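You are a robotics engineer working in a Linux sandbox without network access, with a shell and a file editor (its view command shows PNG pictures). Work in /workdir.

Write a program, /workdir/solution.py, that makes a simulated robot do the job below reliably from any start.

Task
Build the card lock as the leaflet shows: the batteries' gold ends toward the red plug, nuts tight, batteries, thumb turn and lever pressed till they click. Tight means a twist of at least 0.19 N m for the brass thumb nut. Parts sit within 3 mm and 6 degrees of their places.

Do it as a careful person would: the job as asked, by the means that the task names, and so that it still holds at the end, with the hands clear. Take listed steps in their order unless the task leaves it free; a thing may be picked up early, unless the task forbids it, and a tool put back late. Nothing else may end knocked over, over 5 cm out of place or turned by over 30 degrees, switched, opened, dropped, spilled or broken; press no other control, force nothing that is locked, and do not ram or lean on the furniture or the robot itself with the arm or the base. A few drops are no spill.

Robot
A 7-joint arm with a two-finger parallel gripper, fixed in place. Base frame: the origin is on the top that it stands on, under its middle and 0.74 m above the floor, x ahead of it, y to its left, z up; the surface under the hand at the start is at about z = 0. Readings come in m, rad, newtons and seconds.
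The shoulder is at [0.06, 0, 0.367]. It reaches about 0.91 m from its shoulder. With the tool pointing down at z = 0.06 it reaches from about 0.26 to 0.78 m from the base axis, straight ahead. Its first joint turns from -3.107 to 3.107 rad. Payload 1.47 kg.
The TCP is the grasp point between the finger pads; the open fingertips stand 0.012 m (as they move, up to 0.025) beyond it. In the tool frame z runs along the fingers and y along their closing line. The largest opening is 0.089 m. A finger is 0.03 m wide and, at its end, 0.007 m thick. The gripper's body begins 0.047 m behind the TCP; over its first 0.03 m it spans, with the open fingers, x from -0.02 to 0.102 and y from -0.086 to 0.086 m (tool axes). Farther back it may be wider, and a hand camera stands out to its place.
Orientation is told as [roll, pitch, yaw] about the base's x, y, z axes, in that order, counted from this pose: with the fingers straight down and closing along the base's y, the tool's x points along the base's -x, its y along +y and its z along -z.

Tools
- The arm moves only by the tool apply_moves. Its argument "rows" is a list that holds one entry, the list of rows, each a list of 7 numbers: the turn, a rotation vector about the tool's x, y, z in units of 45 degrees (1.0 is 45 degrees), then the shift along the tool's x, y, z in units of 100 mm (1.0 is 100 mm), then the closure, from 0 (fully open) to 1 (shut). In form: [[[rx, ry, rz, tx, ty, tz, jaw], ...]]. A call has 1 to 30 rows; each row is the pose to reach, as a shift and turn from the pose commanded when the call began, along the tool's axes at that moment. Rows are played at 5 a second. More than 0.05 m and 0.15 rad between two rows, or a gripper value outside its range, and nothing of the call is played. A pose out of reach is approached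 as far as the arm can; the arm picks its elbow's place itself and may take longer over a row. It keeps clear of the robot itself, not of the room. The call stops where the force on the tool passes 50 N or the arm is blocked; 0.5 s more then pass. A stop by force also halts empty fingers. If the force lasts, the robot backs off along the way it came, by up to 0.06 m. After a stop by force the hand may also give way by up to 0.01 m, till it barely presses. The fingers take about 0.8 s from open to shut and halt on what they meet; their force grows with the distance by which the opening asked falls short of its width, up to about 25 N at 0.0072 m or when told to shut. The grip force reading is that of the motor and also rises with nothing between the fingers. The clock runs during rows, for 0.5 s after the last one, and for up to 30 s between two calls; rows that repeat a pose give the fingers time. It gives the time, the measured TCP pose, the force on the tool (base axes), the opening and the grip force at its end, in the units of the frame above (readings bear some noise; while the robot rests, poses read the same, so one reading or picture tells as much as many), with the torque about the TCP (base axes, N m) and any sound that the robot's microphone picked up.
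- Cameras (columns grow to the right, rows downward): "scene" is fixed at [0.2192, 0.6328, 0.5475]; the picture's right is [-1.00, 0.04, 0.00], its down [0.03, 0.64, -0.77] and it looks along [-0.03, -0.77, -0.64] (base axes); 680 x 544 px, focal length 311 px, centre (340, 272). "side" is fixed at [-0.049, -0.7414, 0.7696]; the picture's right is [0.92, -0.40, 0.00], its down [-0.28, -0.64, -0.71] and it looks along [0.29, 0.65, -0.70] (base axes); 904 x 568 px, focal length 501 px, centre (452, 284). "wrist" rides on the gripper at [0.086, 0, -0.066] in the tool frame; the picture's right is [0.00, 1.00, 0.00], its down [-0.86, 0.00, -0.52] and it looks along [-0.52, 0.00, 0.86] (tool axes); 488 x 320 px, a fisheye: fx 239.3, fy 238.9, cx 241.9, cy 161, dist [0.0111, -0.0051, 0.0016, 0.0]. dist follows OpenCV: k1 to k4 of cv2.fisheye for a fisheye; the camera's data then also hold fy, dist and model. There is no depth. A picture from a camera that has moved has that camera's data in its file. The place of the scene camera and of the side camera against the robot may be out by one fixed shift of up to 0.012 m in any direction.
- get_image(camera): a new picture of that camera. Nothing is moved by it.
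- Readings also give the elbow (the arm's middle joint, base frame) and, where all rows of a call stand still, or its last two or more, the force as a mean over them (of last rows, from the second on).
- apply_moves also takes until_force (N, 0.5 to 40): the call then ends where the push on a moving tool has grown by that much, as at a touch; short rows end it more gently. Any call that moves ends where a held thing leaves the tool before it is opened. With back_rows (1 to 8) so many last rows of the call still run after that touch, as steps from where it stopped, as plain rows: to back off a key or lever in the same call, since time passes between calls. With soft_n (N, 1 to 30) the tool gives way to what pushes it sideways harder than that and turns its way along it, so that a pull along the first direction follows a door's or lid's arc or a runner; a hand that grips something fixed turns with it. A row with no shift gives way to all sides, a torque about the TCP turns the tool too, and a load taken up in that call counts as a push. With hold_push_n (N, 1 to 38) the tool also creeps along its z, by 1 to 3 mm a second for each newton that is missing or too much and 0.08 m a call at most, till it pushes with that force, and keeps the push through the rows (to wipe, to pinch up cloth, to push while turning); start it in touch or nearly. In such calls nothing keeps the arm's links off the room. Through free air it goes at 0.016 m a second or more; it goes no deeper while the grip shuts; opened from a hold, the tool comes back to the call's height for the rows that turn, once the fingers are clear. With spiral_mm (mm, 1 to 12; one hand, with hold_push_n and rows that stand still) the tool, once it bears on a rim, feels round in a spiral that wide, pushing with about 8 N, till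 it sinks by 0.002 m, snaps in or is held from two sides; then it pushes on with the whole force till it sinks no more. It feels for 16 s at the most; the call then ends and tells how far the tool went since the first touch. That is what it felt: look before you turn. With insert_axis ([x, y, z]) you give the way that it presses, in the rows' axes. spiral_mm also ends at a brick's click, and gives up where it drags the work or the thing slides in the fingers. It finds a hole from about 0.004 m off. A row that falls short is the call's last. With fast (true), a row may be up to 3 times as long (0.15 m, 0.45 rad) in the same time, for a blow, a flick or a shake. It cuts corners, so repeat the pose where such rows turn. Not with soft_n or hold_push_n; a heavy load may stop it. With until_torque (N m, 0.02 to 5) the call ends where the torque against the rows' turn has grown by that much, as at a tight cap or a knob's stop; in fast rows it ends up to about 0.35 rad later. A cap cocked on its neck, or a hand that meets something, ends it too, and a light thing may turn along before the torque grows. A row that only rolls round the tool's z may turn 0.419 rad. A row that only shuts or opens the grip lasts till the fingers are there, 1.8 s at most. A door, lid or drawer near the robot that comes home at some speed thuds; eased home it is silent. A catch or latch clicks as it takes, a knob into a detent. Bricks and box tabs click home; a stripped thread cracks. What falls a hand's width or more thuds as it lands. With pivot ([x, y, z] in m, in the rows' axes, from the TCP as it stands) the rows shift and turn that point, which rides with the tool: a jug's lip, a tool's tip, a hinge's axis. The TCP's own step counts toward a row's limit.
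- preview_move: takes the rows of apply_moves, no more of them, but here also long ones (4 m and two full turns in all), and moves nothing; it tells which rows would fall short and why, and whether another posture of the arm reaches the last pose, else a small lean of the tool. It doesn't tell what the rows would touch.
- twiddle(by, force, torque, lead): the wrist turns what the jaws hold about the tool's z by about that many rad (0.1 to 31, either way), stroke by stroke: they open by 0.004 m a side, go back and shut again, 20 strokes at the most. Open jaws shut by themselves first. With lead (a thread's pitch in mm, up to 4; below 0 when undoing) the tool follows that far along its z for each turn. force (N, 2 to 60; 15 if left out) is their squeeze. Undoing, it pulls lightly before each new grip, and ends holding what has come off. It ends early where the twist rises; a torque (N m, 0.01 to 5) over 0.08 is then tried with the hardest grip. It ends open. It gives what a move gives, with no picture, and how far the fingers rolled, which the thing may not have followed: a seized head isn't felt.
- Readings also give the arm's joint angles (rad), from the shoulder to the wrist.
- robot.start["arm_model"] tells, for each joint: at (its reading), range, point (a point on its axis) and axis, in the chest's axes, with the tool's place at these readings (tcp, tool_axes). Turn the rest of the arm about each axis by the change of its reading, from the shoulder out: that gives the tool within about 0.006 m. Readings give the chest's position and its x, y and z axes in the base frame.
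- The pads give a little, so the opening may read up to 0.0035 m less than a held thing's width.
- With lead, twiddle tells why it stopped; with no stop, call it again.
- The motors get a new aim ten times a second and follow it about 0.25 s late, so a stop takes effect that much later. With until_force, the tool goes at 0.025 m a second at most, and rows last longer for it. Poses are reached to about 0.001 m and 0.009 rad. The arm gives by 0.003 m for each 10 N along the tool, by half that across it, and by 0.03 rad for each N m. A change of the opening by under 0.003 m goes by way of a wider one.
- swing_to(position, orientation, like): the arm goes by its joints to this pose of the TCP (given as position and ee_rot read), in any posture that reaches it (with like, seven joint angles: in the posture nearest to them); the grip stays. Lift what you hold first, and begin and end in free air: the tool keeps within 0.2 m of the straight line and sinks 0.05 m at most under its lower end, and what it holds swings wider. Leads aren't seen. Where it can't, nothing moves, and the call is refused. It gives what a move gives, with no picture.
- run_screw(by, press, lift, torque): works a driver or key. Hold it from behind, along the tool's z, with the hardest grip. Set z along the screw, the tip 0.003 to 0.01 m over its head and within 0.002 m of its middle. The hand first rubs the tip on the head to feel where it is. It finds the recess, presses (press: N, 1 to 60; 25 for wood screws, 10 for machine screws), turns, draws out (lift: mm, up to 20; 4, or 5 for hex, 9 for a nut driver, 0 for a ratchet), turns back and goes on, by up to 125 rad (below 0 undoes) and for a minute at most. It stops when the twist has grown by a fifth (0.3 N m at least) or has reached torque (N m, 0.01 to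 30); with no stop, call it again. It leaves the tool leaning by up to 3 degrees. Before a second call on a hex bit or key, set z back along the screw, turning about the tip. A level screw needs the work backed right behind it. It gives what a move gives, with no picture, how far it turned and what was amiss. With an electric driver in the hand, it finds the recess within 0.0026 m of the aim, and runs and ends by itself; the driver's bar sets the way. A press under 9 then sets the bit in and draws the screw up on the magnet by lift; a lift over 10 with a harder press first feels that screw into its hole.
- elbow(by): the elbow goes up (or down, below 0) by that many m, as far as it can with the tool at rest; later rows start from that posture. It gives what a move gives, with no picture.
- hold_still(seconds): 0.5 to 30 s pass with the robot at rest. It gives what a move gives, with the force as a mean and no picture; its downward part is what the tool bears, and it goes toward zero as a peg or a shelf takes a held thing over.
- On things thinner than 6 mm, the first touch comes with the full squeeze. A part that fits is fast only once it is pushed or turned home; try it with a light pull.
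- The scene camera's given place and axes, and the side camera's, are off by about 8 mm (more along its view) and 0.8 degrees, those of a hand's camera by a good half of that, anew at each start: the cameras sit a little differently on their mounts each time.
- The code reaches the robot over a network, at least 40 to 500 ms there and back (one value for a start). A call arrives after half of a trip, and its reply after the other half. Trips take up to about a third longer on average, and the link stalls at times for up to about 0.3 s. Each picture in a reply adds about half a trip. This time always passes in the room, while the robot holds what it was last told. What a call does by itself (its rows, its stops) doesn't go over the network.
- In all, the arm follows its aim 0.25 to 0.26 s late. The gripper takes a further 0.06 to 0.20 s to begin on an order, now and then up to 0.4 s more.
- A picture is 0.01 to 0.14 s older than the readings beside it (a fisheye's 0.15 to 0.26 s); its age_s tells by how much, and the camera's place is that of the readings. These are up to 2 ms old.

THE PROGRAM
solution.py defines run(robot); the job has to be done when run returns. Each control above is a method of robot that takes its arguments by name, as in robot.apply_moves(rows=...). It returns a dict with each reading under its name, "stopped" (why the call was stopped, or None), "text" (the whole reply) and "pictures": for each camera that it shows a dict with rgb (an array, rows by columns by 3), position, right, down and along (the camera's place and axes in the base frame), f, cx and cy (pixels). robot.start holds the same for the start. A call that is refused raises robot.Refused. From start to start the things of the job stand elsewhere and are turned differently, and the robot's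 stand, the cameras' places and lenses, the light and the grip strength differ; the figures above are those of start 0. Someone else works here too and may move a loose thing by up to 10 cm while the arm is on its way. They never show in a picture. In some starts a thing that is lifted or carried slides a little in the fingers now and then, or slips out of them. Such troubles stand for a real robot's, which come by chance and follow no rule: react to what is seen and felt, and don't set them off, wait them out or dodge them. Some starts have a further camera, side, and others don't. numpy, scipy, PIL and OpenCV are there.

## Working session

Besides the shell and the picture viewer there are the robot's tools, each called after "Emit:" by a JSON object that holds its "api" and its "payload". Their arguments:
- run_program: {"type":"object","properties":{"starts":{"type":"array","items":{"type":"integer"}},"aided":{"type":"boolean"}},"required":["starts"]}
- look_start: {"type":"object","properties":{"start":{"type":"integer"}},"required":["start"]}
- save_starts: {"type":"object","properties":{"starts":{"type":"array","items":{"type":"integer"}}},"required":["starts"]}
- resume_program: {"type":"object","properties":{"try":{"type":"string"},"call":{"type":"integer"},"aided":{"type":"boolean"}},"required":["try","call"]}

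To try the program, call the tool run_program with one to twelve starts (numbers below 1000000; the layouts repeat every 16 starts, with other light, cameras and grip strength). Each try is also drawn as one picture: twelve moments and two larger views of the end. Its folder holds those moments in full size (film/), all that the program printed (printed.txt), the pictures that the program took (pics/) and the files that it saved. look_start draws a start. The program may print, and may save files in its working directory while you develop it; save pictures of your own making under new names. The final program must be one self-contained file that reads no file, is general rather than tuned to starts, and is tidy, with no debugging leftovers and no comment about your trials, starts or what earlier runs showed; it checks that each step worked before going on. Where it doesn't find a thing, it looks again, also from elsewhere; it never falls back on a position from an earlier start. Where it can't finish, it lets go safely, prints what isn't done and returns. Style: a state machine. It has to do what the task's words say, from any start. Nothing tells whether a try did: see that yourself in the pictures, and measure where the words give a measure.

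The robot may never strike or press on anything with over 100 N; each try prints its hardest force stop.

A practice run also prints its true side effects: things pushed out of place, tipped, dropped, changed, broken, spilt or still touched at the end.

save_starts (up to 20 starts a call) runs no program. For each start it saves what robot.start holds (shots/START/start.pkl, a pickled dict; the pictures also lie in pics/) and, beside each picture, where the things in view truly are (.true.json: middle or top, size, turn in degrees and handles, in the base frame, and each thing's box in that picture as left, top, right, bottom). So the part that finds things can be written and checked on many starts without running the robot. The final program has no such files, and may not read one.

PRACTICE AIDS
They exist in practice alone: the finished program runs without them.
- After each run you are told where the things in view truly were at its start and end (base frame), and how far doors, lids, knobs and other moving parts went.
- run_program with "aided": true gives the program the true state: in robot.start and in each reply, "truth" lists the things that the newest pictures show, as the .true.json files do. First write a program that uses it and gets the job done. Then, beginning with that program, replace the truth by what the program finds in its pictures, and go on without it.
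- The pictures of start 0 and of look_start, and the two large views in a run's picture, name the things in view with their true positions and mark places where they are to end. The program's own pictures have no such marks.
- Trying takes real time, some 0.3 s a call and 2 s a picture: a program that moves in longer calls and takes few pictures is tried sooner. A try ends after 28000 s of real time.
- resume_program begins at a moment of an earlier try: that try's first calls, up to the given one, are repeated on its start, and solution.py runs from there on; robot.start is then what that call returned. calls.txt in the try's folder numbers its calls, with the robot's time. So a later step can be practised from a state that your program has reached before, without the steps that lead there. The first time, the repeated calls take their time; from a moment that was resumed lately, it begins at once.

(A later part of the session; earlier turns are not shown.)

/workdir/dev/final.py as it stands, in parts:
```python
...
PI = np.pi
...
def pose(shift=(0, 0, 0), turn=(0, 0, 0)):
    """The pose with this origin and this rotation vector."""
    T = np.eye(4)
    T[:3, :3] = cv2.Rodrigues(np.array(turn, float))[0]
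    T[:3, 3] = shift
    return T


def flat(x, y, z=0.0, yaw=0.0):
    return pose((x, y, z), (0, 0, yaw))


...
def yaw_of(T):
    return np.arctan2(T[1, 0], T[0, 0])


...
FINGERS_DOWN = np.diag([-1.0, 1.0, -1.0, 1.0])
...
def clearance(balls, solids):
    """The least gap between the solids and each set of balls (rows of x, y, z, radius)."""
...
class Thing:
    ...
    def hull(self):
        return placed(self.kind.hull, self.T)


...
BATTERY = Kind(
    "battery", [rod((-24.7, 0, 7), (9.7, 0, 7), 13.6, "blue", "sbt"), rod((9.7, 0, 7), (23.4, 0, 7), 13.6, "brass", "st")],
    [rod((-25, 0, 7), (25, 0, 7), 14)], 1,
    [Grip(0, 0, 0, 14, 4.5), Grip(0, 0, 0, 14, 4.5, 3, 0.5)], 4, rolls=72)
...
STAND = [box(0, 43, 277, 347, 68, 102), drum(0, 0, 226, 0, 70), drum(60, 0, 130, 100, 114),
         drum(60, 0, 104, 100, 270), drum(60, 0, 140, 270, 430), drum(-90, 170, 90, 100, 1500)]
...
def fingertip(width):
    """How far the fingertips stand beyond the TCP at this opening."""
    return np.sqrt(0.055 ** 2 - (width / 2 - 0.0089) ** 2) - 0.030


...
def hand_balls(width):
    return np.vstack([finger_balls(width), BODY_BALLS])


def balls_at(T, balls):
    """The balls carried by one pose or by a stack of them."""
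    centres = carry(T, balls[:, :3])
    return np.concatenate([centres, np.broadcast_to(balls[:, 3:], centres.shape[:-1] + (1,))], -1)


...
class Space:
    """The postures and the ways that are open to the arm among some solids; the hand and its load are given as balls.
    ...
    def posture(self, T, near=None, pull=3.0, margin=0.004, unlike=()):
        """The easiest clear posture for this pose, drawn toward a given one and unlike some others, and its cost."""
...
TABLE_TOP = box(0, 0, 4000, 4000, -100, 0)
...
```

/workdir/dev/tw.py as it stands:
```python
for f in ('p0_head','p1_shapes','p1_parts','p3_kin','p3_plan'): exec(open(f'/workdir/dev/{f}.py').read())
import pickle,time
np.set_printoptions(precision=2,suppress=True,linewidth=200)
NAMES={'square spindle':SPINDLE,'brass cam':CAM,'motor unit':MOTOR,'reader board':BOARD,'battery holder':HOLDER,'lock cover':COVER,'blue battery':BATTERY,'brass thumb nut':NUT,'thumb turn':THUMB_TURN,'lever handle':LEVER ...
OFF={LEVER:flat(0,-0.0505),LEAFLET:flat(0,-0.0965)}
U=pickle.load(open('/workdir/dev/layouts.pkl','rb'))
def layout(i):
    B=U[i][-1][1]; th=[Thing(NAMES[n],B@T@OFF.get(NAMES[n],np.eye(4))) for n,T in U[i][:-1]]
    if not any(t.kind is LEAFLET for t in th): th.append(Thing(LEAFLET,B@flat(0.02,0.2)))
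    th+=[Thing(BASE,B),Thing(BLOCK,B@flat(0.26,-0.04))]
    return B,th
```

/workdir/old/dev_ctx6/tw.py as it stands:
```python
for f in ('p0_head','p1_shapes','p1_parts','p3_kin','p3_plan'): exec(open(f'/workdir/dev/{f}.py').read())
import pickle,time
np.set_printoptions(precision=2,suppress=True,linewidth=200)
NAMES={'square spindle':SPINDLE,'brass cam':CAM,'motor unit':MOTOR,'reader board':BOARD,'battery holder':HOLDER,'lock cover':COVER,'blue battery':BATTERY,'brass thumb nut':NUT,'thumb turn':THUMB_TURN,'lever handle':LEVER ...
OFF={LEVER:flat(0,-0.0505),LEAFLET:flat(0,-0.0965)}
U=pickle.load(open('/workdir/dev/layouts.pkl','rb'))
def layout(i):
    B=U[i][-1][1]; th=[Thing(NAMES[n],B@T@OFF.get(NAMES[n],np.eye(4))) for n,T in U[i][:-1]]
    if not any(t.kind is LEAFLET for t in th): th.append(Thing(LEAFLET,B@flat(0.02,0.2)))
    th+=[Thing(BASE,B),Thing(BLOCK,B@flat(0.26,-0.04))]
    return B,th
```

```bash
cd /workdir/dev; cat p3_kin.py; python3 - <<'E'
exec(open('/workdir/dev/tw.py').read())
B,th=layout(2)
for t in th: print(t.kind.name,(t.T[:2,3]*1e3).round(),round(np.degrees(yaw_of(t.T))))
E
cat /tmp/o75
```

```text
# ---------------------------------------------------------------- the robot's body

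SHOULDER = np.array([0.06, 0.0, 0.367])
UPPER_ARM = np.array([0.0525, 0.0, 0.293])
FOREARM = np.array([-0.0775, 0.0, 0.3425])
WRIST_TO_TCP = np.array([-0.076, 0.0, 0.247])
JOINT_LOW = np.array([-2.9, -1.5, -2.9, 0.6, -2.98, -1.2, -2.95])
JOINT_HIGH = np.array([2.9, 1.9, 2.9, 3.1, 2.98, 2.0, 2.95])
WIDEST = 0.0887
STAND = [box(0, 43, 277, 347, 68, 102), drum(0, 0, 226, 0, 70), drum(60, 0, 130, 100, 114),
         drum(60, 0, 104, 100, 270), drum(60, 0, 140, 270, 430), drum(-90, 170, 90, 100, 1500)]


def about(axis, angles):
    """Rotation matrices about the y (1) or the z axis (2)."""
    c, s = np.cos(angles), np.sin(angles)
    R = np.zeros(np.shape(angles) + (3, 3))
    i, j = (axis + 1) % 3, (axis + 2) % 3
    R[..., axis, axis], R[..., i, i], R[..., j, j], R[..., j, i], R[..., i, j] = 1, c, c, s, -s
    return R


def links(q):
    """For rows of joint angles: the elbow, the wrist, the forearm's axes and the tool's pose."""
    upper = about(2, q[:, 0]) @ about(1, q[:, 1]) @ about(2, q[:, 2])
    fore = upper @ about(1, q[:, 3])
    hand = fore @ about(2, q[:, 4]) @ about(1, q[:, 5])
    elbow = SHOULDER + upper @ UPPER_ARM
    wrist = elbow + fore @ FOREARM
    T = np.tile(np.eye(4), (len(q), 1, 1))
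    T[:, :3, :3], T[:, :3, 3] = hand @ about(2, q[:, 6] + PI), wrist + hand @ WRIST_TO_TCP
    return elbow, wrist, fore, T


def postures(T):
    """The joint angles that give this tool pose, one row for each of many places of the elbow."""
    def axes(a, b):
        return np.stack([a, b, np.cross(a, b)], -1)

    q7 = np.tile(np.linspace(JOINT_LOW[6], JOINT_HIGH[6], 170), 2)
    side = np.repeat([1.0, -1.0], len(q7) // 2)
    hand = T[:3, :3] @ about(2, -q7 - PI)
    reach = T[:3, 3] - hand @ WRIST_TO_TCP - SHOULDER
    bend = (norm(reach) ** 2 - UPPER_ARM @ UPPER_ARM - FOREARM @ FOREARM) / (2 * norm(UPPER_ARM) * norm(FOREARM))
    q4 = np.arccos(bend.clip(-1, 1)) + np.arctan2(*UPPER_ARM[::2]) - np.arctan2(*FOREARM[::2])
    own_line, own_forearm = unit(UPPER_ARM + about(1, q4) @ FOREARM), about(1, q4)[:, :, 2]
    along = (own_line * own_forearm).sum(1)
    own_aside = own_forearm - along[:, None] * own_line
    line, hinge = unit(reach), hand[:, :, 1]
    slant = (line * hinge).sum(1)
    square = hinge - slant[:, None] * line
    swivel = -along * slant / (norm(own_aside) * norm(square) + 1e-12)
    aside = (swivel[:, None] * unit(square)
             + (side * np.sqrt(1 - swivel.clip(-1, 1) ** 2))[:, None] * np.cross(line, unit(square)))
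    upper = axes(line, aside) @ axes(own_line, unit(own_aside)).transpose(0, 2, 1)
    wrist = (upper @ about(1, q4)).transpose(0, 2, 1) @ hand
    q = np.stack([np.arctan2(upper[:, 1, 2], upper[:, 0, 2]), np.arccos(upper[:, 2, 2].clip(-1, 1)),
                  np.arctan2(upper[:, 2, 1], -upper[:, 2, 0]), q4, np.arctan2(-wrist[:, 0, 1], wrist[:, 1, 1]),
                  np.arctan2(-wrist[:, 2, 0], wrist[:, 2, 2]), q7], 1)[(abs(bend) < 1) & (abs(swivel) < 1)]
    mirrored = q.copy()
    mirrored[:, [0, 2]], mirrored[:, 1] = wrap(q[:, [0, 2]] + PI), -q[:, 1]
    q = np.vstack([q, mirrored])
    return q[((q >= JOINT_LOW) & (q <= JOINT_HIGH)).all(1)]


def strain(q):
    """How far postures are from the plain one, with the elbow up and the joints clear of their ends."""
    room = np.minimum(q - JOINT_LOW, JOINT_HIGH - q)
    return 0.6 * abs(q[:, 2]) + 0.4 * abs(q[:, 4]) + (1 - room / [.3, .3, .3, .1, .3, .3, .4]).clip(0).sum(1) * 0.5


def fingertip(width):
    """How far the fingertips stand beyond the TCP at this opening."""
    return np.sqrt(0.055 ** 2 - (width / 2 - 0.0089) ** 2) - 0.030


def finger_balls(width):
    """The fingers as balls, in the tool's frame."""
    pad, tip = width / 2 / MM, fingertip(width) / MM
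    rows = [(x, pad + 3.5, tip - back, 3.5) for x in (-13, -6.5, 0, 6.5, 13) for back in (3.5, 12)]
    rows += [(x, pad + 6, tip - back, 6) for x in (-10, 0, 10) for back in (22, 32)]
    rows += [(x, pad + out, tip - back, size) for x in (-7, 7) for out, back, size in ((10, 46, 10), (26, 61, 16))]
    rows += [(0, (pad + 26 + 35) / 2, (tip - 61 - 91) / 2, 21)]
    return np.vstack([rows, np.array(rows) * [1, -1, 1, 1]]) * MM


BODY_BALLS = np.array([(0, 20, -70, 20), (0, -20, -70, 20), (0, 18, -107, 36), (0, -18, -107, 36), (0, 0, -140, 45),
                       (0, 0, -180, 45), (0, 0, -225, 50), (-48, 0, -120, 25), (-48, 0, -145, 25), (93, 0, -79, 25),
                       (65, 0, -108, 15), (0, 46, -145, 38), (0, -46, -145, 38)]) * MM


def hand_balls(width):
    return np.vstack([finger_balls(width), BODY_BALLS])


def balls_at(T, balls):
    """The balls carried by one pose or by a stack of them."""
    centres = carry(T, balls[:, :3])
    return np.concatenate([centres, np.broadcast_to(balls[:, 3:], centres.shape[:-1] + (1,))], -1)


def arm_balls(q):
    """The forearm and the wrist as balls, for rows of joint angles."""
    elbow, wrist, fore, _ = links(q)
    centres = np.stack([elbow, wrist - 0.24 * fore[:, :, 2], wrist - 0.16 * fore[:, :, 2],
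                        wrist - 0.08 * fore[:, :, 2], wrist], 1)
    sizes = np.broadcast_to(np.array([0.07, 0.05, 0.05, 0.055, 0.06])[:, None], (len(q), 5, 1))
    return np.concatenate([centres, sizes], -1)


class Space:
    """The postures and the ways that are open to the arm among some solids; the hand and its load are given as balls.
    Shunned postures are those that the robot has refused or failed to work from."""

    TRAVEL = np.array([1, 1.5, 0.7, 1.5, 0.4, 0.5, 0.2])
    MARGIN = 0.022

    def __init__(self, balls, solids, shunned):
        self.balls, self.solids, self.shunned = balls, solids, np.reshape(shunned, (-1, 7))

    def gaps(self, q):
        """For rows of joint angles: the least gap to the robot's own body, and that to the solids."""
        moving = np.concatenate([balls_at(links(q)[3], self.balls), arm_balls(q)], 1)
        housing = SHOULDER + 0.05 * about(2, q[:, 0])[:, :, 1]
        own = (norm(moving[..., :3] - housing[:, None]) - moving[..., 3]).min(1) - 0.06
        return np.minimum(own, clearance(moving, STAND)), clearance(moving, self.solids)

    def is_shunned(self, q):
        return (abs(q[:, None] - self.shunned).max(-1) < 0.2).any(1)

    def posture(self, T, near=None, pull=3.0, margin=0.004, unlike=()):
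        """The easiest clear posture for this pose, drawn toward a given one and unlike some others, and its cost."""
        q = postures(T)
        q = q[~self.is_shunned(q) & (abs(q[:, None] - np.reshape(unlike, (-1, 7))).max(-1) > 0.5).all(1)]
        costs = strain(q) + (0 if near is None else pull * norm(q - near))
        order = np.argsort(costs)
        for batch in (order[:6], order[6::3]):
            if len(batch):
                own, _ = Space(self.balls, [], []).gaps(q[batch])
                good = (own > margin) & (clearance(arm_balls(q[batch]), self.solids) > 0.015)
                if good.any():
                    return q[batch[good.argmax()]], costs[batch[good.argmax()]]
        return None, np.inf

    def is_clear(self, a, b):
        """Whether the straight way in joint space keeps clear; close to its ends it may be as tight as they are."""
        count = int(norm((b - a) * [1, 1, 0.7, 0.8, 0.4, 0.5, 0.3]) / 0.03) + 3
        q = a + np.linspace(0, 1, count)[:, None] * (b - a)
        if (links(q)[3][:, 2, 2] > -0.35).any() or (self.is_shunned(q) & (abs(q - a).max(1) > 0.3)).any():
            return False
        eased = 0.002 * np.arange(count)
        return all((gap > np.minimum(wanted, np.minimum(gap[0] + eased, gap[-1] + eased[::-1]) - 0.004)).all()
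                   for gap, wanted in zip(self.gaps(q), (0.015, self.MARGIN)))

    def stations(self, start, goal):
        """Postures above the two ends and between them, and a few in the open."""
        wishes = []
        for q, T in zip((start, goal), links(np.array([start, goal]))[3]):
            out = (T[:3, 3] - SHOULDER) * [1, 1, 0]
            wishes += [(shifted(T, rise * UP + out * (radius / norm(out) - 1)), q) for rise in (0, 0.04, 0.09, 0.16, 0.26)
                       for radius in {norm(out), np.clip(norm(out), 0.25, 0.55), 0.33}]
        for q in (start + share * (goal - start) for share in (0.25, 0.5, 0.75)):
            T = links(q[None])[3][0]
            wishes += [(shifted(T, (height - T[2, 3]) * UP), q) for height in (0.16, 0.25, 0.35)]
        for azimuth, height, roll in itertools.product((-1.0, 0.0, 1.0), (0.2, 0.33), (-2, 0, 2)):
            wishes.append((flat(0.06, 0, height, azimuth) @ flat(0.33, 0, 0, PI + roll) @ FINGERS_DOWN, None))
        found = [self.posture(T, q, margin=0.02)[0] for T, q in wishes]
        return np.reshape([q for q in found if q is not None], (-1, 7))

    def scatter(self, start, goal, rng):
        """Random postures round the straight way, most of them near its ends."""
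        shares = rng.uniform(-0.5, 1.5, (400, 1)).clip(0, 1)
        q = start + shares * (goal - start) + rng.normal(size=(400, 7)) * rng.uniform(0.05, 0.4, (400, 1))
        return q[((q > JOINT_LOW) & (q < JOINT_HIGH)).all(1)]

    def route(self, start, goal):
        """Postures that lead from start to goal on clear straight ways, or None."""
        if self.is_clear(start, goal):
            return [goal]
        nodes, verdicts, rng = np.array([start, goal]), {}, np.random.default_rng(0)
        for attempt in range(4):
            more = self.scatter(start, goal, rng) if attempt else self.stations(start, goal)
            own, other = self.gaps(more)
            nodes = np.vstack([nodes, more[(own > 0.02) & (other > self.MARGIN) & ~self.is_shunned(more)][:60]])
            lengths = norm((nodes[:, None] - nodes) * self.TRAVEL) + 0.25
            for (i, j), clear in verdicts.items():
                lengths[i, j] = lengths[j, i] = lengths[i, j] if clear else np.inf
            for _ in range(250):
                total, before = dijkstra(lengths, indices=1, return_predecessors=True)
                if not np.isfinite(total[0]):
                    break
                path = [0]
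                while path[-1] != 1:
                    path.append(before[path[-1]])
                for i, j in zip(path, path[1:]):
                    verdicts[i, j] = verdicts.get((i, j)) or self.is_clear(nodes[i], nodes[j])
                    if not verdicts[i, j]:
                        lengths[i, j] = lengths[j, i] = np.inf
                        break
                else:
                    return list(nodes[path[1:]])
        return None
spindle [ 186. -460.] -90
cam [ 168. -547.] 172
motor unit [ 104. -462.] 103
reader board [ 69. 245.] 142
battery holder [179.  79.] -92
cover [ 383. -198.] -92
battery [226. 112.] 125
battery [372.   3.] -157
battery [151. -58.] -126
battery [436. 107.] -61
nut [222. 257.] -37
nut [ 363. -500.] -143
thumb turn [ 133. -361.] 74
lever [ 420. -561.] -100
leaflet [ 442. -215.] -90
lock base [ 226. -200.] -90
spindle's block [ 186. -460.] -90
2 ['reader board ROUGH [ 69. 245.] c2.4 w16 lean60 5s', 'battery holder ROUGH [179.  79.] c1.3 w14 lean27 7s', 'battery - [151. -58.]  7s']
4 ['battery holder ROUGH [190.  60.] c1.6 w14 lean16 9s', 'battery ROUGH [509. 105.] c0.7 w50 lean4 7s']
0 ['battery ROUGH [187. 188.] c1.2 w50 lean10 7s', 'nut ROUGH [ 152. -114.] c1.6 w24 lean24 24s']
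```

```bash
cd /workdir/dev; cat > t76.py <<'E'
exec(open('/workdir/dev/tw.py').read())
B,th=layout(2); bat=[t for t in th if t.kind is BATTERY][2]
others=[s for t in th if t is not bat for s in t.hull()]
rng=np.random.default_rng(0); rows=[]
# any tool pose whose pads straddle the battery: side pinch (with roll round its axis and skew) or end to end
def trial(mode,p):
    if mode==0:
        along,roll,skew,lean,x,z=p; w=0.014+0.03*abs(np.sin(skew)); F=flat(along,0,0.007)@pose(turn=(roll,0,0))@flat(0,0,0,skew)
    else:
        along,roll,skew,lean,x,z=p; w=0.05*np.cos(skew)+0.014*abs(np.sin(skew)); F=flat(0,0,0.007,PI/2+skew)@pose(turn=(roll*0.5,0,0))
    out=[]
    for flip in (0,PI):
        T=bat.T@F@pose(turn=(0,lean,0))@flat(x,0,-z)@flat(0,0,fingertip(w),flip)@FINGERS_DOWN
        b=balls_at(T,hand_balls(w+0.005)); out.append((min(clearance(b,STAND)-0.002,clearance(b,others),clearance(b,[TABLE_TOP])),flip,T))
    return max(out,key=lambda o:o[0])
lo=np.array([-.024,-.7,-.6,-1.3,-.014,-.002]); hi=np.array([.024,.7,.6,1.3,.014,.012])
from scipy.optimize import differential_evolution
for mode in (0,1):
  for sk in (0.1,0.3,0.6):
    l,h=lo.copy(),hi.copy(); l[2],h[2]=-sk,sk
    r=differential_evolution(lambda p:-trial(mode,p)[0],list(zip(l,h)),maxiter=60,popsize=12,seed=1,polish=False)
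    c,flip,T=trial(mode,r.x); q,cost=Space(hand_balls(.02),others,[]).posture(T)
    print(mode,sk,round(c*1e3,1),(r.x*[1e3,57.3,57.3,57.3,1e3,1e3]).round(),flip,'z',T[:3,2],'y',T[:3,1],cost,flush=True)
E
export OMP_NUM_THREADS=1 OPENBLAS_NUM_THREADS=1; nohup python3 t76.py > /tmp/o76 2>&1 & sleep 1
```

```text
(no output)
```

Emit:
{"api": "run_program", "payload": {"starts": [65,67,68,69], "aided": true}}

```text
start 65: the program ran to its end; ended at 2611 s after 1445 calls; force stops 1, the hardest at 57 N; side effects: none; picture: runs/029_start65/film.png
truly, at the start (base frame, m): square spindle middle [0.236, -0.41, 0.027], turned -90.0 degrees; brass cam middle [0.44, -0.645, 0.006], turned -97.0 degrees; motor unit middle [0.176, -0.364, 0.009], turned -8.0 degrees; reader board middle [0.198, 0.358, 0.007], turned 165.0 degrees; battery holder middle [0.234, 0.226, 0.009], turned -71.0 degrees; lock cover middle [0.396, -0.162, 0.014], turned 87.0 degrees; blue battery middle [0.313, 0.246, 0.007], turned 64.0 degrees; blue battery middle [0.329, 0.148, 0.011], turned -17.0 degrees; blue battery middle [0.463, 0.169, 0.007], turned 83.0 degrees; blue battery middle [0.426, 0.259, 0.007], turned 89.0 degrees; brass thumb nut middle [0.488, 0.226, 0.007], turned 9.0 degrees; brass thumb nut middle [0.111, -0.541, 0.007], turned -128.0 degrees; thumb turn middle [0.235, -0.603, 0.014], turned -63.0 degrees; lever handle middle [0.391, -0.493, 0.02], turned 73.0 degrees; leaflet middle [0.567, -0.146, 0.133], turned -86.0 degrees
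truly, at the end (base frame, m): square spindle middle [0.274, -0.25, 0.07], turned -90.0 degrees; brass cam middle [0.275, -0.25, 0.064], turned -90.0 degrees; motor unit middle [0.276, -0.2, 0.056], turned 90.0 degrees; reader board middle [0.276, -0.158, 0.059], turned -90.0 degrees; battery holder middle [0.276, -0.076, 0.056], turned -90.0 degrees; lock cover middle [0.357, -0.17, 0.014], turned 90.0 degrees; blue battery middle [0.262, -0.049, 0.058], turned -90.0 degrees; blue battery middle [0.262, -0.104, 0.058], turned -90.0 degrees; blue battery middle [0.292, -0.049, 0.058], turned -90.0 degrees; blue battery middle [0.589, 0.087, 0.007], turned 37.0 degrees; brass thumb nut middle [0.488, 0.226, 0.007], turned 9.0 degrees; brass thumb nut middle [0.111, -0.541, 0.007], turned -128.0 degrees; thumb turn middle [0.137, -0.598, 0.015], turned -62.0 degrees; lever handle middle [0.178, -0.595, 0.01], turned 77.0 degrees
Setback: the part slipped out of the fingers
Setback: the part slipped out of the fingers
Setback: the arm was stopped: the force on the tool passed its limit at 57 N (the readings are from after the stop); the commanded pose is now the measured one
Setback: the hand was stopped: stopped in row 6: the force on the tool changed by as much as was asked; the commanded pose now lies on the row's line, as far along as the tool got
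TIME CAP
Not done: battery not fitted, cover not fitted, nut not fitted, nut not fitted, thumb turn not fitted, lever not fitted

start 67: the program ran to its end; ended at 2263 s after 1140 calls; force stops 0; side effects: none; picture: runs/029_start67/film.png
truly, at the start (base frame, m): square spindle middle [0.236, -0.46, 0.027], turned -90.0 degrees; brass cam middle [0.078, -0.255, 0.006], turned -167.0 degrees; motor unit middle [0.373, -0.617, 0.009], turned 157.0 degrees; reader board middle [0.466, 0.139, 0.007], turned -113.0 degrees; battery holder middle [0.201, 0.065, 0.009], turned -63.0 degrees; lock cover middle [0.429, -0.218, 0.014], turned -89.0 degrees; blue battery middle [0.425, 0.3, 0.007], turned -115.0 degrees; blue battery middle [0.316, 0.264, 0.007], turned -76.0 degrees; blue battery middle [0.166, 0.203, 0.007], turned -68.0 degrees; blue battery middle [0.288, 0.326, 0.007], turned -140.0 degrees; brass thumb nut middle [0.367, 0.229, 0.007], turned 53.0 degrees; brass thumb nut middle [0.132, -0.39, 0.007], turned 144.0 degrees; thumb turn middle [0.272, -0.601, 0.014], turned -159.0 degrees; lever handle middle [0.346, -0.439, 0.02], turned 17.0 degrees; leaflet middle [0.597, -0.222, 0.133], turned -89.0 degrees
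truly, at the end (base frame, m): square spindle middle [0.276, -0.3, 0.07], turned -90.0 degrees; brass cam middle [0.275, -0.3, 0.064], turned 180.0 degrees; motor unit middle [0.276, -0.251, 0.056], turned 90.0 degrees; reader board middle [0.276, -0.209, 0.059], turned -90.0 degrees; battery holder middle [0.276, -0.126, 0.056], turned -90.0 degrees; lock cover middle [0.276, -0.2, 0.06], turned -90.0 degrees; blue battery middle [0.261, -0.153, 0.058], turned -90.0 degrees; blue battery middle [0.261, -0.099, 0.058], turned -90.0 degrees; blue battery middle [0.291, -0.099, 0.058], turned -91.0 degrees; brass thumb nut middle [0.276, -0.057, 0.081], turned -20.0 degrees; brass thumb nut middle [0.276, -0.343, 0.081], turned 147.0 degrees; thumb turn middle [0.276, -0.25, 0.088], turned -90.0 degrees; lever handle middle [0.326, -0.3, 0.094], turned -90.0 degrees; leaflet middle [0.603, -0.218, 0.133], turned -91.0 degrees
Setback: the part slipped out of the fingers
Setback: the part slipped out of the fingers
The lock is built.

start 68: the program ran to its end; ended at 1513 s after 691 calls; force stops 0; side effects: none; picture: runs/029_start68/film.png
truly, at the start (base frame, m): square spindle middle [0.236, -0.41, 0.027], turned -90.0 degrees; brass cam middle [0.083, -0.329, 0.006], turned -32.0 degrees; motor unit middle [0.232, -0.577, 0.009], turned -25.0 degrees; reader board middle [0.482, 0.227, 0.007], turned -174.0 degrees; battery holder middle [0.19, 0.06, 0.009], turned 64.0 degrees; lock cover middle [0.395, -0.167, 0.014], turned -93.0 degrees; blue battery middle [0.39, 0.021, 0.007], turned 1.0 degrees; blue battery middle [0.207, 0.225, 0.007], turned 110.0 degrees; blue battery middle [0.509, 0.105, 0.007], turned -132.0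 degrees; blue battery middle [0.238, 0.381, 0.007], turned 14.0 degrees; brass thumb nut middle [0.514, 0.162, 0.007], turned -91.0 degrees; brass thumb nut middle [0.318, -0.444, 0.007], turned 51.0 degrees; thumb turn middle [0.104, -0.462, 0.014], turned -60.0 degrees; lever handle middle [0.416, -0.519, 0.02], turned 24.0 degrees; leaflet middle [0.584, -0.154, 0.133], turned -89.0 degrees
truly, at the end (base frame, m): square spindle middle [0.276, -0.25, 0.07], turned -91.0 degrees; brass cam middle [0.275, -0.25, 0.064], turned -1.0 degrees; motor unit middle [0.276, -0.201, 0.056], turned 90.0 degrees; reader board middle [0.276, -0.158, 0.059], turned -90.0 degrees; battery holder middle [0.276, -0.076, 0.056], turned -90.0 degrees; lock cover middle [0.276, -0.15, 0.06], turned -90.0 degrees; blue battery middle [0.261, -0.049, 0.058], turned -91.0 degrees; blue battery middle [0.261, -0.103, 0.058], turned -90.0 degrees; blue battery middle [0.291, -0.103, 0.058], turned -90.0 degrees; blue battery middle [0.291, -0.049, 0.058], turned -90.0 degrees; brass thumb nut middle [0.276, -0.007, 0.081], turned -40.0 degrees; brass thumb nut middle [0.276, -0.293, 0.081], turned 26.0 degrees; thumb turn middle [0.276, -0.2, 0.088], turned -90.0 degrees; lever handle middle [0.326, -0.25, 0.094], turned -90.0 degrees; leaflet middle [0.592, -0.157, 0.133], turned -91.0 degrees
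Setback: the nut doesn't get tight
The lock is built.

start 69: the program ran to its end; ended at 1768 s after 830 calls; force stops 0; side effects: none; picture: runs/029_start69/film.png
truly, at the start (base frame, m): square spindle middle [0.236, -0.36, 0.027], turned -90.0 degrees; brass cam middle [0.504, -0.398, 0.006], turned 23.0 degrees; motor unit middle [0.088, -0.524, 0.009], turned -66.0 degrees; reader board middle [0.507, 0.335, 0.007], turned 168.0 degrees; battery holder middle [0.238, 0.31, 0.009], turned 96.0 degrees; lock cover middle [0.407, -0.137, 0.014], turned 81.0 degrees; blue battery middle [0.243, 0.144, 0.007], turned -22.0 degrees; blue battery middle [0.151, 0.237, 0.007], turned 137.0 degrees; blue battery middle [0.465, 0.225, 0.007], turned -124.0 degrees; blue battery middle [0.162, -0.129, 0.007], turned 29.0 degrees; brass thumb nut middle [0.425, 0.096, 0.007], turned 128.0 degrees; brass thumb nut middle [0.348, -0.615, 0.007], turned -97.0 degrees; thumb turn middle [0.099, -0.261, 0.014], turned -66.0 degrees; lever handle middle [0.219, -0.444, 0.02], turned -74.0 degrees; leaflet middle [0.587, -0.069, 0.133], turned -90.0 degrees
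truly, at the end (base frame, m): square spindle middle [0.276, -0.2, 0.07], turned -90.0 degrees; brass cam middle [0.275, -0.2, 0.064], turned 0.0 degrees; motor unit middle [0.276, -0.15, 0.056], turned -90.0 degrees; battery holder middle [0.276, -0.026, 0.056], turned -90.0 degrees; lock cover middle [0.276, -0.1, 0.06], turned -90.0 degrees; blue battery middle [0.261, 0.001, 0.058], turned -90.0 degrees; blue battery middle [0.291, 0.001, 0.058], turned -90.0 degrees; blue battery middle [0.261, -0.053, 0.058], turned -90.0 degrees; blue battery middle [0.291, -0.053, 0.058], turned -90.0 degrees; brass thumb nut middle [0.276, 0.043, 0.081], turned 116.0 degrees; brass thumb nut middle [0.276, -0.243, 0.081], turned -110.0 degrees; thumb turn middle [0.276, -0.15, 0.088], turned -90.0 degrees; lever handle middle [0.326, -0.2, 0.094], turned -90.0 degrees; leaflet middle [0.587, -0.069, 0.133], turned -90.0 degrees
Setback: the part slipped out of the fingers
Setback: the part slipped out of the fingers
Setback: the part slipped out of the fingers
The lock is built.
```

```bash
cd /workdir; cat /tmp/o75 /tmp/o76
for s in 65 67 68 69; do echo == $s; grep -E "seat|cover \[|found|SETBACK|pinch|regrip" runs/029_start$s/log.txt | grep -v "^    #" | cut -c1-170 | awk '{$1=$1};1' | tr '\n' '|' | sed 's/click//g; s/False/F/g; s/True/T/g'; echo; done
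```

```text
2 ['reader board ROUGH [ 69. 245.] c2.4 w16 lean60 5s', 'battery holder ROUGH [179.  79.] c1.3 w14 lean27 7s', 'battery - [151. -58.]  7s']
4 ['battery holder ROUGH [190.  60.] c1.6 w14 lean16 9s', 'battery ROUGH [509. 105.] c0.7 w50 lean4 7s']
0 ['battery ROUGH [187. 188.] c1.2 w50 lean10 7s', 'nut ROUGH [ 152. -114.] c1.6 w24 lean24 24s']
1 ['cam ROUGH [ 440. -645.] c0.8 w32 lean12 14s']
3 ['battery holder ROUGH [201.  65.] c1.3 w14 lean20 7s', 'battery ROUGH [166. 203.] c0.8 w50 lean4 7s']
5 ['battery ROUGH [151. 237.] c0.7 w50 lean3 12s', 'battery ROUGH [ 162. -129.] c1.1 w50 lean10 7s']
6 ['battery holder ROUGH [183.  53.] c1.5 w14 lean20 11s']
7 ['battery ROUGH [172.  -6.] c3.6 w51 lean9 19s', 'nut ROUGH [ 329. -665.] c0.6 w24 lean0 17s']
8 ['battery ROUGH [355. -98.] c0.6 w50 lean0 12s', 'battery ROUGH [130. 258.] c0.6 w50 lean0 8s', 'lever ROUGH [ 457. -637.] c0.9 w16 lean8 6s']
9 ['battery holder ROUGH [179. 166.] c1.0 w14 lean2 8s']
10 ['battery holder ROUGH [163. 142.] c1.1 w14 lean3 8s']
11 ['battery ROUGH [574. 340.] c2.3 w14 lean25 7s', 'nut ROUGH [175. -27.] c1.5 w24 lean8 16s']
12 []
13 ['battery ROUGH [785. 144.] c0.7 w50 lean11 7s']
14 ['motor unit ROUGH [170. -82.] c1.7 w26 lean26 21s']
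15 ['battery holder ROUGH [192. 144.] c1.0 w14 lean3 7s']
0 0.1 -1.2 [24.  1.  6. 68. -6. -2.] 0 z [ 0.48  0.79 -0.38] y [ 0.86 -0.51  0.02] inf
0 0.3 1.8 [ 23.  10.  17.  72. -12.  -2.] 0 z [ 0.36  0.86 -0.36] y [ 0.93 -0.32  0.17] inf
0 0.6 0.5 [ -6.  27. -34. -44.  14.  -2.] 0 z [-0.35 -0.46 -0.82] y [ 0.27 -0.89  0.38] inf
1 0.1 -4.5 [ 12.  40.   6.  38. -14.  -2.] 0 z [-0.4   0.54 -0.74] y [0.47 0.81 0.34] inf
1 0.3 -1.1 [  9.  37.  17.  31. -14.  -2.] 0 z [-0.41  0.43 -0.81] y [0.31 0.9  0.32] inf
1 0.6 1.8 [-2.  4. 34. 22. -9. -2.] 3.141592653589793 z [-0.37  0.04 -0.93] y [-0.03 -1.   -0.03] inf
== 65
seat 0.86 [ 0.26 -0.1 0.3 ]  F|seat 0.59 [ 0.5 0.52 -0. ]  F|pinch w32 cost 0.8 lean [11. 11.] lands 0.0|pinch w32 cost 0.8 lean [11. 11.] lands 0.0|found [0d v1990 e141 c0.96 d0.00] [275. 134. 5.] n 3 next [90d v1342 e-13 c0.46 d0.00] TRUE (0, array([ 0.4, -0.1, -0.5]))|SETBACK the part slipped out of the fingers|found [0d v1951 e149 c0.99 d0.00] [275. 134. 5.] n 3 next [90d v1358 e-30 c0.41 d0.00] TRUE (0, array([ 0.2, -0.1, -0.5]))|seat 0.85 [ 0.31 -0.2 -0.33]  F|seat 0.90 [-0.18 0.51 0.28]  F|seat 0.78 [ 0.55 0.45 -0.49]  F|SETBACK the part slipped out of the fingers|found [40d v0 e-12 c0.29 d0.55] [-152. -156. 52.] n 6 next [71d v-191 e-82 c0.09 d0.55] TRUE (0, array([-209.4, -145.9, 41.1]))|SETBACK the arm was stopped: the force on the tool passed its limit at 57 N (the readings are from after the stop); the commanded pose is now the measured one|found [11d v374 e15 c0.41 d0.15] [-127. 60. 21.] n 6 next [90d v-332 e-29 c0.23 d0.00] TRUE (0, array([ 6.7, -170.8, 9.7]))|found [26d v208 e36 c0.48 d0.15] [-128. 58. 20.] n 6 next [0d v-38 e-29 c0.25 d0.00] TRUE (0, array([ 5.1, -169.5, 8.7]))|found [24d v0 e-7 c0.32 d0.15] [-147. -166. 15.] n 6 next [6d v-80 e36 c0.41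 d0.15] TRUE (0, array([-219.3, -151. , 4.1]))|found [2d v221 e4 c0.39 d0.15] [-49. 0. 57.] n 6 next [44d v0 e-10 c0.31 d0.55] TRUE (0, array([ -52.6, -249.2, 45.7]))|found [7d v379 e75 c0.59 d0.55] [-127. 59. 20.] n 6 next [90d v343 e-26 c0.31 d0.00] TRUE (0, array([ 6.1, -171.2, 9.4]))|pinch w50 cost 0.7 lean [7. 1.] lands 0.0|SETBACK the hand was stopped: stopped in row 6: the force on the tool changed by as much as was asked; the commanded pose now lies on the row's line, as far along as th|found [17d v503 e38 c0.48 d0.55] [-126. 59. 25.] n 6 next [0d v193 e-14 c0.32 d0.00] TRUE (0, array([ 5.4, -172.2, 14.1]))|found [13d v141 e7 c0.39 d0.15] [-49. -3. 64.] n 6 next [90d v-868 e-13 c0.23 d0.00] TRUE (0, array([ -55.9, -249. , 53.3]))|found [90d v74 e-32 c0.30 d0.00] [-39. 3. 75.] n 6 next [0d v1447 e-125 c0.20 d0.26] TRUE (0, array([ -50.4, -258.7, 64. ]))|found [2d v1276 e-99 c0.22 d0.15] [-7. 40. 50.] n 6 next [90d v970 e-173 c0.14 d0.00] TRUE (0, array([ -13.4, -291. , 38.9]))|found [0d v-1534 e48 c0.49 d0.00] [-99. -15. 55.] n 6 next [29d v1344 e-118 c0.21 d0.15] TRUE (0, array([ -67.7, -198.6, 44. ]))|found [90d v295 e-40 c0.29 d0.00] [-35. 57. 25.] n 6 next [13d v400 e-39 c0.29 d0.55] TRUE (0, array([ 3.8, -262.9, 14. ]))|found [0d v1610 e159 c1.02 d0.00] [-396. 38. 7.] n 3 next [90d v126 e-12 c0.34 d0.00] TRUE (0, array([ 0.1, -0. , -0. ]))|seat 0.80 [ 0.61 0.39 -0.49]  T|seat 0.80 [-0.04 1.13 -0.79]  T|pinch w50 cost 0.7 lean [0. 0.] lands 0.0|pinch w50 cost 0.8 lean [2. 2.] lands 0.0|pinch w50 cost 0.8 lean [2. 2.] lands 0.0|found [0d v1633 e162 c1.01 d0.00] [-444. 110. 7.] n 3 next [90d v92 e-65 c0.19 d0.00] TRUE (8, array([-0.5, 0.2, -0. ]))|seat 0.79 [1.36 0.89 0.42]  T|
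== 67
seat 1.00 [ 1. 0.34 -0.66]  F|seat 0.59 [0.24 0.36 0. ]  F|seat 0.97 [ 0.21 -0.47 -0.77]  F|SETBACK the part slipped out of the fingers|found [162d v8817 e180 c1.07 d0.15] [11. -2. 55.] n 6 next [0d v6784 e140 c0.65 d0.00] TRUE (17, array([ 1.1, 0.8, -8. ]))|pinch w46 cost 7.3 lean [16. 31.] lands 135.0|pinch w46 cost 7.3 lean [16. 31.] lands 135.0|found [0d v2731 e288 c0.96 d0.00] [ 81. -217. 3.] n 3 next [135d v1317 e37 c0.66 d0.00] TRUE (0, array([-0.4, -0.4, -0. ]))|seat 1.02 [ 1.06 -0.25 0.45]  F|pinch w14 cost 1.0 lean [16. 16.] lands 0.0|pinch w14 cost 1.0 lean [16. 16.] lands 0.0|found [0d v13484 e633 c0.87 d0.00] [ 98. -216. 6.] n 3 next [180d v10991 e182 c0.74 d0.00] TRUE (0, array([ 0.2, -0.5, -0.7]))|seat 0.94 [-0.06 0.2 -1.17]  F|SETBACK the part slipped out of the fingers|found [0d v2402 e210 c1.02 d0.00] [-176. 88. 7.] n 6 next [90d v183 e-18 c0.33 d0.00] TRUE (160, array([-0.3, 0.1, -0. ]))|seat 0.97 [0.87 0.28 0.78]  T|seat 1.03 [-0.2 0.55 0.54]  T|seat 0.95 [0.17 0.53 0.97]  T|pinch w50 cost 0.7 lean [9. 9.] lands 0.0|pinch w50 cost 0.7 lean [9. 9.] lands 0.0|found [0d v1634 e169 c1.05 d0.00] [-476. -65. 7.] n 3 next [90d v110 e-35 c0.27 d0.00] TRUE (0, array([-0.2, -0.4, -0. ]))|seat 0.97 [0.45 1.16 0.9 ]  T|seat 1.07 [1.07 0.56 0. ]  F|#897 regrip cover t1602 r1531|seat 1.04 [-0.8 -0.52 0. ]  F|#918 regrip cover t1634 r1552|seat 1.05 [-0.42 1.28 0. ]  F|#952 regrip cover t1679 r1592|seat 1.05 [-0.33 -0.83 0. ]  F|#974 regrip cover t1711 r1617|seat 1.07 [-0.12 -0.02 0. ]  F|seat 1.03 [0.42 0.1 0.07]  F|cover [-0.06 -0.13]|seat 1.03 [-0.13 -0.21 -0.02]  F|cover [-0.11 -0.11]|seat 0.80 [-0.2 -0.07 0.05]  T|cover [-0.12 -0.08]|seat 0.99 [-0.24 -0.58 0.27]  T|
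== 68
seat 0.93 [ 0.54 0.44 -0.02]  F|seat 0.60 [-0.06 0.88 0. ]  F|seat 0.97 [-0.39 -0.29 0.32]  F|seat 1.02 [0.35 0.75 0.48]  F|pinch w14 cost 1.0 lean [9. 9.] lands 0.0|pinch w14 cost 1.0 lean [9. 9.] lands 0.0|found [0d v13604 e654 c0.88 d0.00] [-450. 133. 6.] n 3 next [180d v11240 e214 c0.77 d0.00] TRUE (0, array([-0.2, -0.2, -0.7]))|seat 0.84 [-0.05 0.57 -0.26]  F|seat 0.85 [ 0.73 0.9 -0.6 ]  T|seat 0.89 [ 0.82 1.32 -0.05]  T|seat 0.92 [1.25 0.01 0.83]  T|pinch w50 cost 0.9 lean [3. 3.] lands 0.0|pinch w50 cost 0.9 lean [3. 3.] lands 0.0|found [0d v1682 e139 c0.97 d0.00] [-401. 233. 7.] n 3 next [90d v100 e-22 c0.31 d0.00] TRUE (0, array([-0.2, 0.2, -0. ]))|seat 0.84 [0.63 0.93 0.15]  T|seat 1.07 [-0.08 0.18 0. ]  F|SETBACK the nut doesn't get tight|found [0d v2601 e155 c0.97 d0.00] [-185. 68. 8.] n 6 next [168d v2564 e93 c0.70 d0.19] TRUE (0, array([-0.1, 0.4, -0. ]))|seat 1.06 [ 0.43 0.14 -0.06]  F|cover [-0.3 0.23]|seat 1.04 [-0.35 -0.31 0.32]  F|cover [-0.38 0.01]|seat 0.78 [-0.33 0.33 -0.35]  T|cover [-0.41 0.02]|seat 1.02 [-0.2 -0.69 0.07]  T|
== 69
seat 0.98 [0.21 0.17 0.13]  F|seat 0.68 [ 0.32 0.08 -0. ]  F|SETBACK the part slipped out of the fingers|found [0d v2082 e174 c1.09 d0.00] [307. 233. 5.] n 3 next [90d v1227 e-7 c0.48 d0.00] TRUE (0, array([ 0.5, 0.1, -0.5]))|seat 0.95 [-0.32 -0.72 -0.03]  F|seat 1.02 [0.31 0.37 0.3 ]  F|seat 0.90 [ 0.44 0.21 -1.03]  F|SETBACK the part slipped out of the fingers|found [0d v1376 e125 c1.00 d0.00] [-86. 112. 7.] n 3 next [90d v256 e-27 c0.32 d0.00] TRUE (162, array([-0.4, -0.1, -0. ]))|seat 0.92 [0.42 0.85 0.07]  T|pinch w50 cost 0.7 lean [5. 5.] lands 0.0|pinch w50 cost 0.7 lean [5. 5.] lands 0.0|SETBACK the part slipped out of the fingers|found [0d v1651 e156 c1.01 d0.00] [-326. -39. 7.] n 3 next [90d v159 e11 c0.41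 d0.00] TRUE (2, array([-0.3, 0.4, -0. ]))|seat 0.89 [-0.09 0.62 0.41]  T|pinch w50 cost 0.8 lean [0. 0.] lands 0.0|pinch w50 cost 0.8 lean [0. 0.] lands 0.0|found [0d v1663 e177 c1.06 d0.00] [-377. -40. 7.] n 3 next [90d v214 e4 c0.40 d0.00] TRUE (177, array([-0.4, 0.2, -0. ]))|seat 0.92 [0.02 0.9 0.4 ]  T|pinch w50 cost 0.9 lean [11. 11.] lands 0.0|pinch w50 cost 0.9 lean [11. 11.] lands 0.0|found [0d v1655 e179 c1.08 d0.00] [ 226. -166. 7.] n 3 next [90d v183 e6 c0.40 d0.00] TRUE (0, array([ 0.1, -0.1, -0. ]))|seat 0.88 [-0.02 0.83 0.63]  T|seat 1.07 [-0.85 0.32 0. ]  F|#605 regrip cover t1104 r1029|seat 1.09 [0.44 0.26 0. ]  F|#634 regrip cover t1153 r1070|seat 1.08 [ 0.2 -0.69 0. ]  F|#664 regrip cover t1202 r1107|seat 1.08 [ 0.03 -0.38 0. ]  F|seat 1.03 [ 0.02 -0.28 0.31]  F|cover [-0.13 -0.34]|seat 1.04 [-0.57 -0.38 0.87]  F|cover [ 0.06 -0.3 ]|seat 0.80 [-0.08 0.55 0.74]  T|cover [-0.03 -0.23]|seat 1.01 [ 0.02 -0.1 0.4 ]  T|
```

```bash
cd /workdir; grep -n "" runs/029_start65/log.txt | awk -F: '$1>0' | sed -n '/bring battery/,$p' | cut -d: -f2- | grep -v "^    #.*d\[" | cut -c1-200 | head -70; ls runs/029_start65/
```

```text
#327 bring battery holder t552 r587
#329 align battery holder t556 r592
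    inhand [ 0.1 -0.1  0.5] tilt 0
#331 lower battery holder t558 r595
#333 insert battery holder t561 r598
#334 release battery holder t563 r601
    #336 t566 z83.0 F[-0. -0. -0.] w60.4  
    #337 t567 z122.7 F[ 1. -0.  1.] w60.4  
#337 verify battery holder t567 r604
    seat 0.78 [ 0.55  0.45 -0.49] click False
#347 survey battery t580 r616
#347 choose battery t580 r616
#350 approach battery t588 r620
#358 take battery t599 r629
#361 bring battery t604 r632
  SETBACK the part slipped out of the fingers
#366 recover battery t613 r643
#367 begin_hunt battery t614 r643
#378 hunt battery t628 r655
#378 inspect battery t628 r655
    found [40d v0 e-12 c0.29 d0.55] [-152. -156.   52.] n 6 next [71d v-191 e-82 c0.09 d0.55] TRUE (0, array([-209.4, -145.9,   41.1]))
#387 hunt battery t646 r675
#390 hunt battery t656 r680
#390 inspect battery t656 r680
#390 hunt battery t656 r680
#390 inspect battery t656 r680
#390 hunt battery t656 r680
#393 hunt battery t662 r685
#393 inspect battery t662 r685
#393 hunt battery t662 r685
#393 inspect battery t662 r685
#393 hunt battery t662 r685
#396 hunt battery t668 r689
#396 inspect battery t668 r689
#396 hunt battery t668 r689
#396 inspect battery t668 r689
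#396 hunt battery t668 r689
#400 hunt battery t673 r694
#404 hunt battery t678 r699
#404 inspect battery t678 r699
#404 hunt battery t678 r699
#404 inspect battery t678 r699
#404 hunt battery t678 r699
#407 hunt battery t682 r703
#407 inspect battery t682 r703
#407 hunt battery t682 r703
#407 inspect battery t682 r703
#407 hunt battery t682 r703
#413 hunt battery t694 r712
#420 hunt battery t707 r721
#420 inspect battery t707 r721
#420 hunt battery t707 r721
#420 inspect battery t707 r721
#420 hunt battery t707 r721
    #422 t711 z241.6 F[ 1. -1.  2.] w88.9 the force on the tool passed its limit at 57 N (the readings are from after the stop); the commanded pose is now the measured one 
  SETBACK the arm was stopped: the force on the tool passed its limit at 57 N (the readings are from after the stop); the commanded pose is now the measured one
#422 recover battery t711 r724
#422 begin_hunt battery t711 r724
#431 hunt battery t722 r736
#431 inspect battery t722 r736
    found [11d v374 e15 c0.41 d0.15] [-127.   60.   21.] n 6 next [90d v-332 e-29 c0.23 d0.00] TRUE (0, array([   6.7, -170.8,    9.7]))
#440 hunt battery t740 r757
#440 inspect battery t740 r757
    found [26d v208 e36 c0.48 d0.15] [-128.   58.   20.] n 6 next [0d v-38 e-29 c0.25 d0.00] TRUE (0, array([   5.1, -169.5,    8.7]))
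#449 hunt battery t763 r775
#449 inspect battery t763 r775
    found [24d v0 e-7 c0.32 d0.15] [-147. -166.   15.] n 6 next [6d v-80 e36 c0.41 d0.15] TRUE (0, array([-219.3, -151. ,    4.1]))
#459 hunt battery t788 r795
#459 inspect battery t788 r795
    found [2d v221 e4 c0.39 d0.15] [-49.   0.  57.] n 6 next [44d v0 e-10 c0.31 d0.55] TRUE (0, array([ -52.6, -249.2,   45.7]))
calls.pkl
calls.txt
film
film.png
log.txt
pics
printed.txt
snap
solution.py
```

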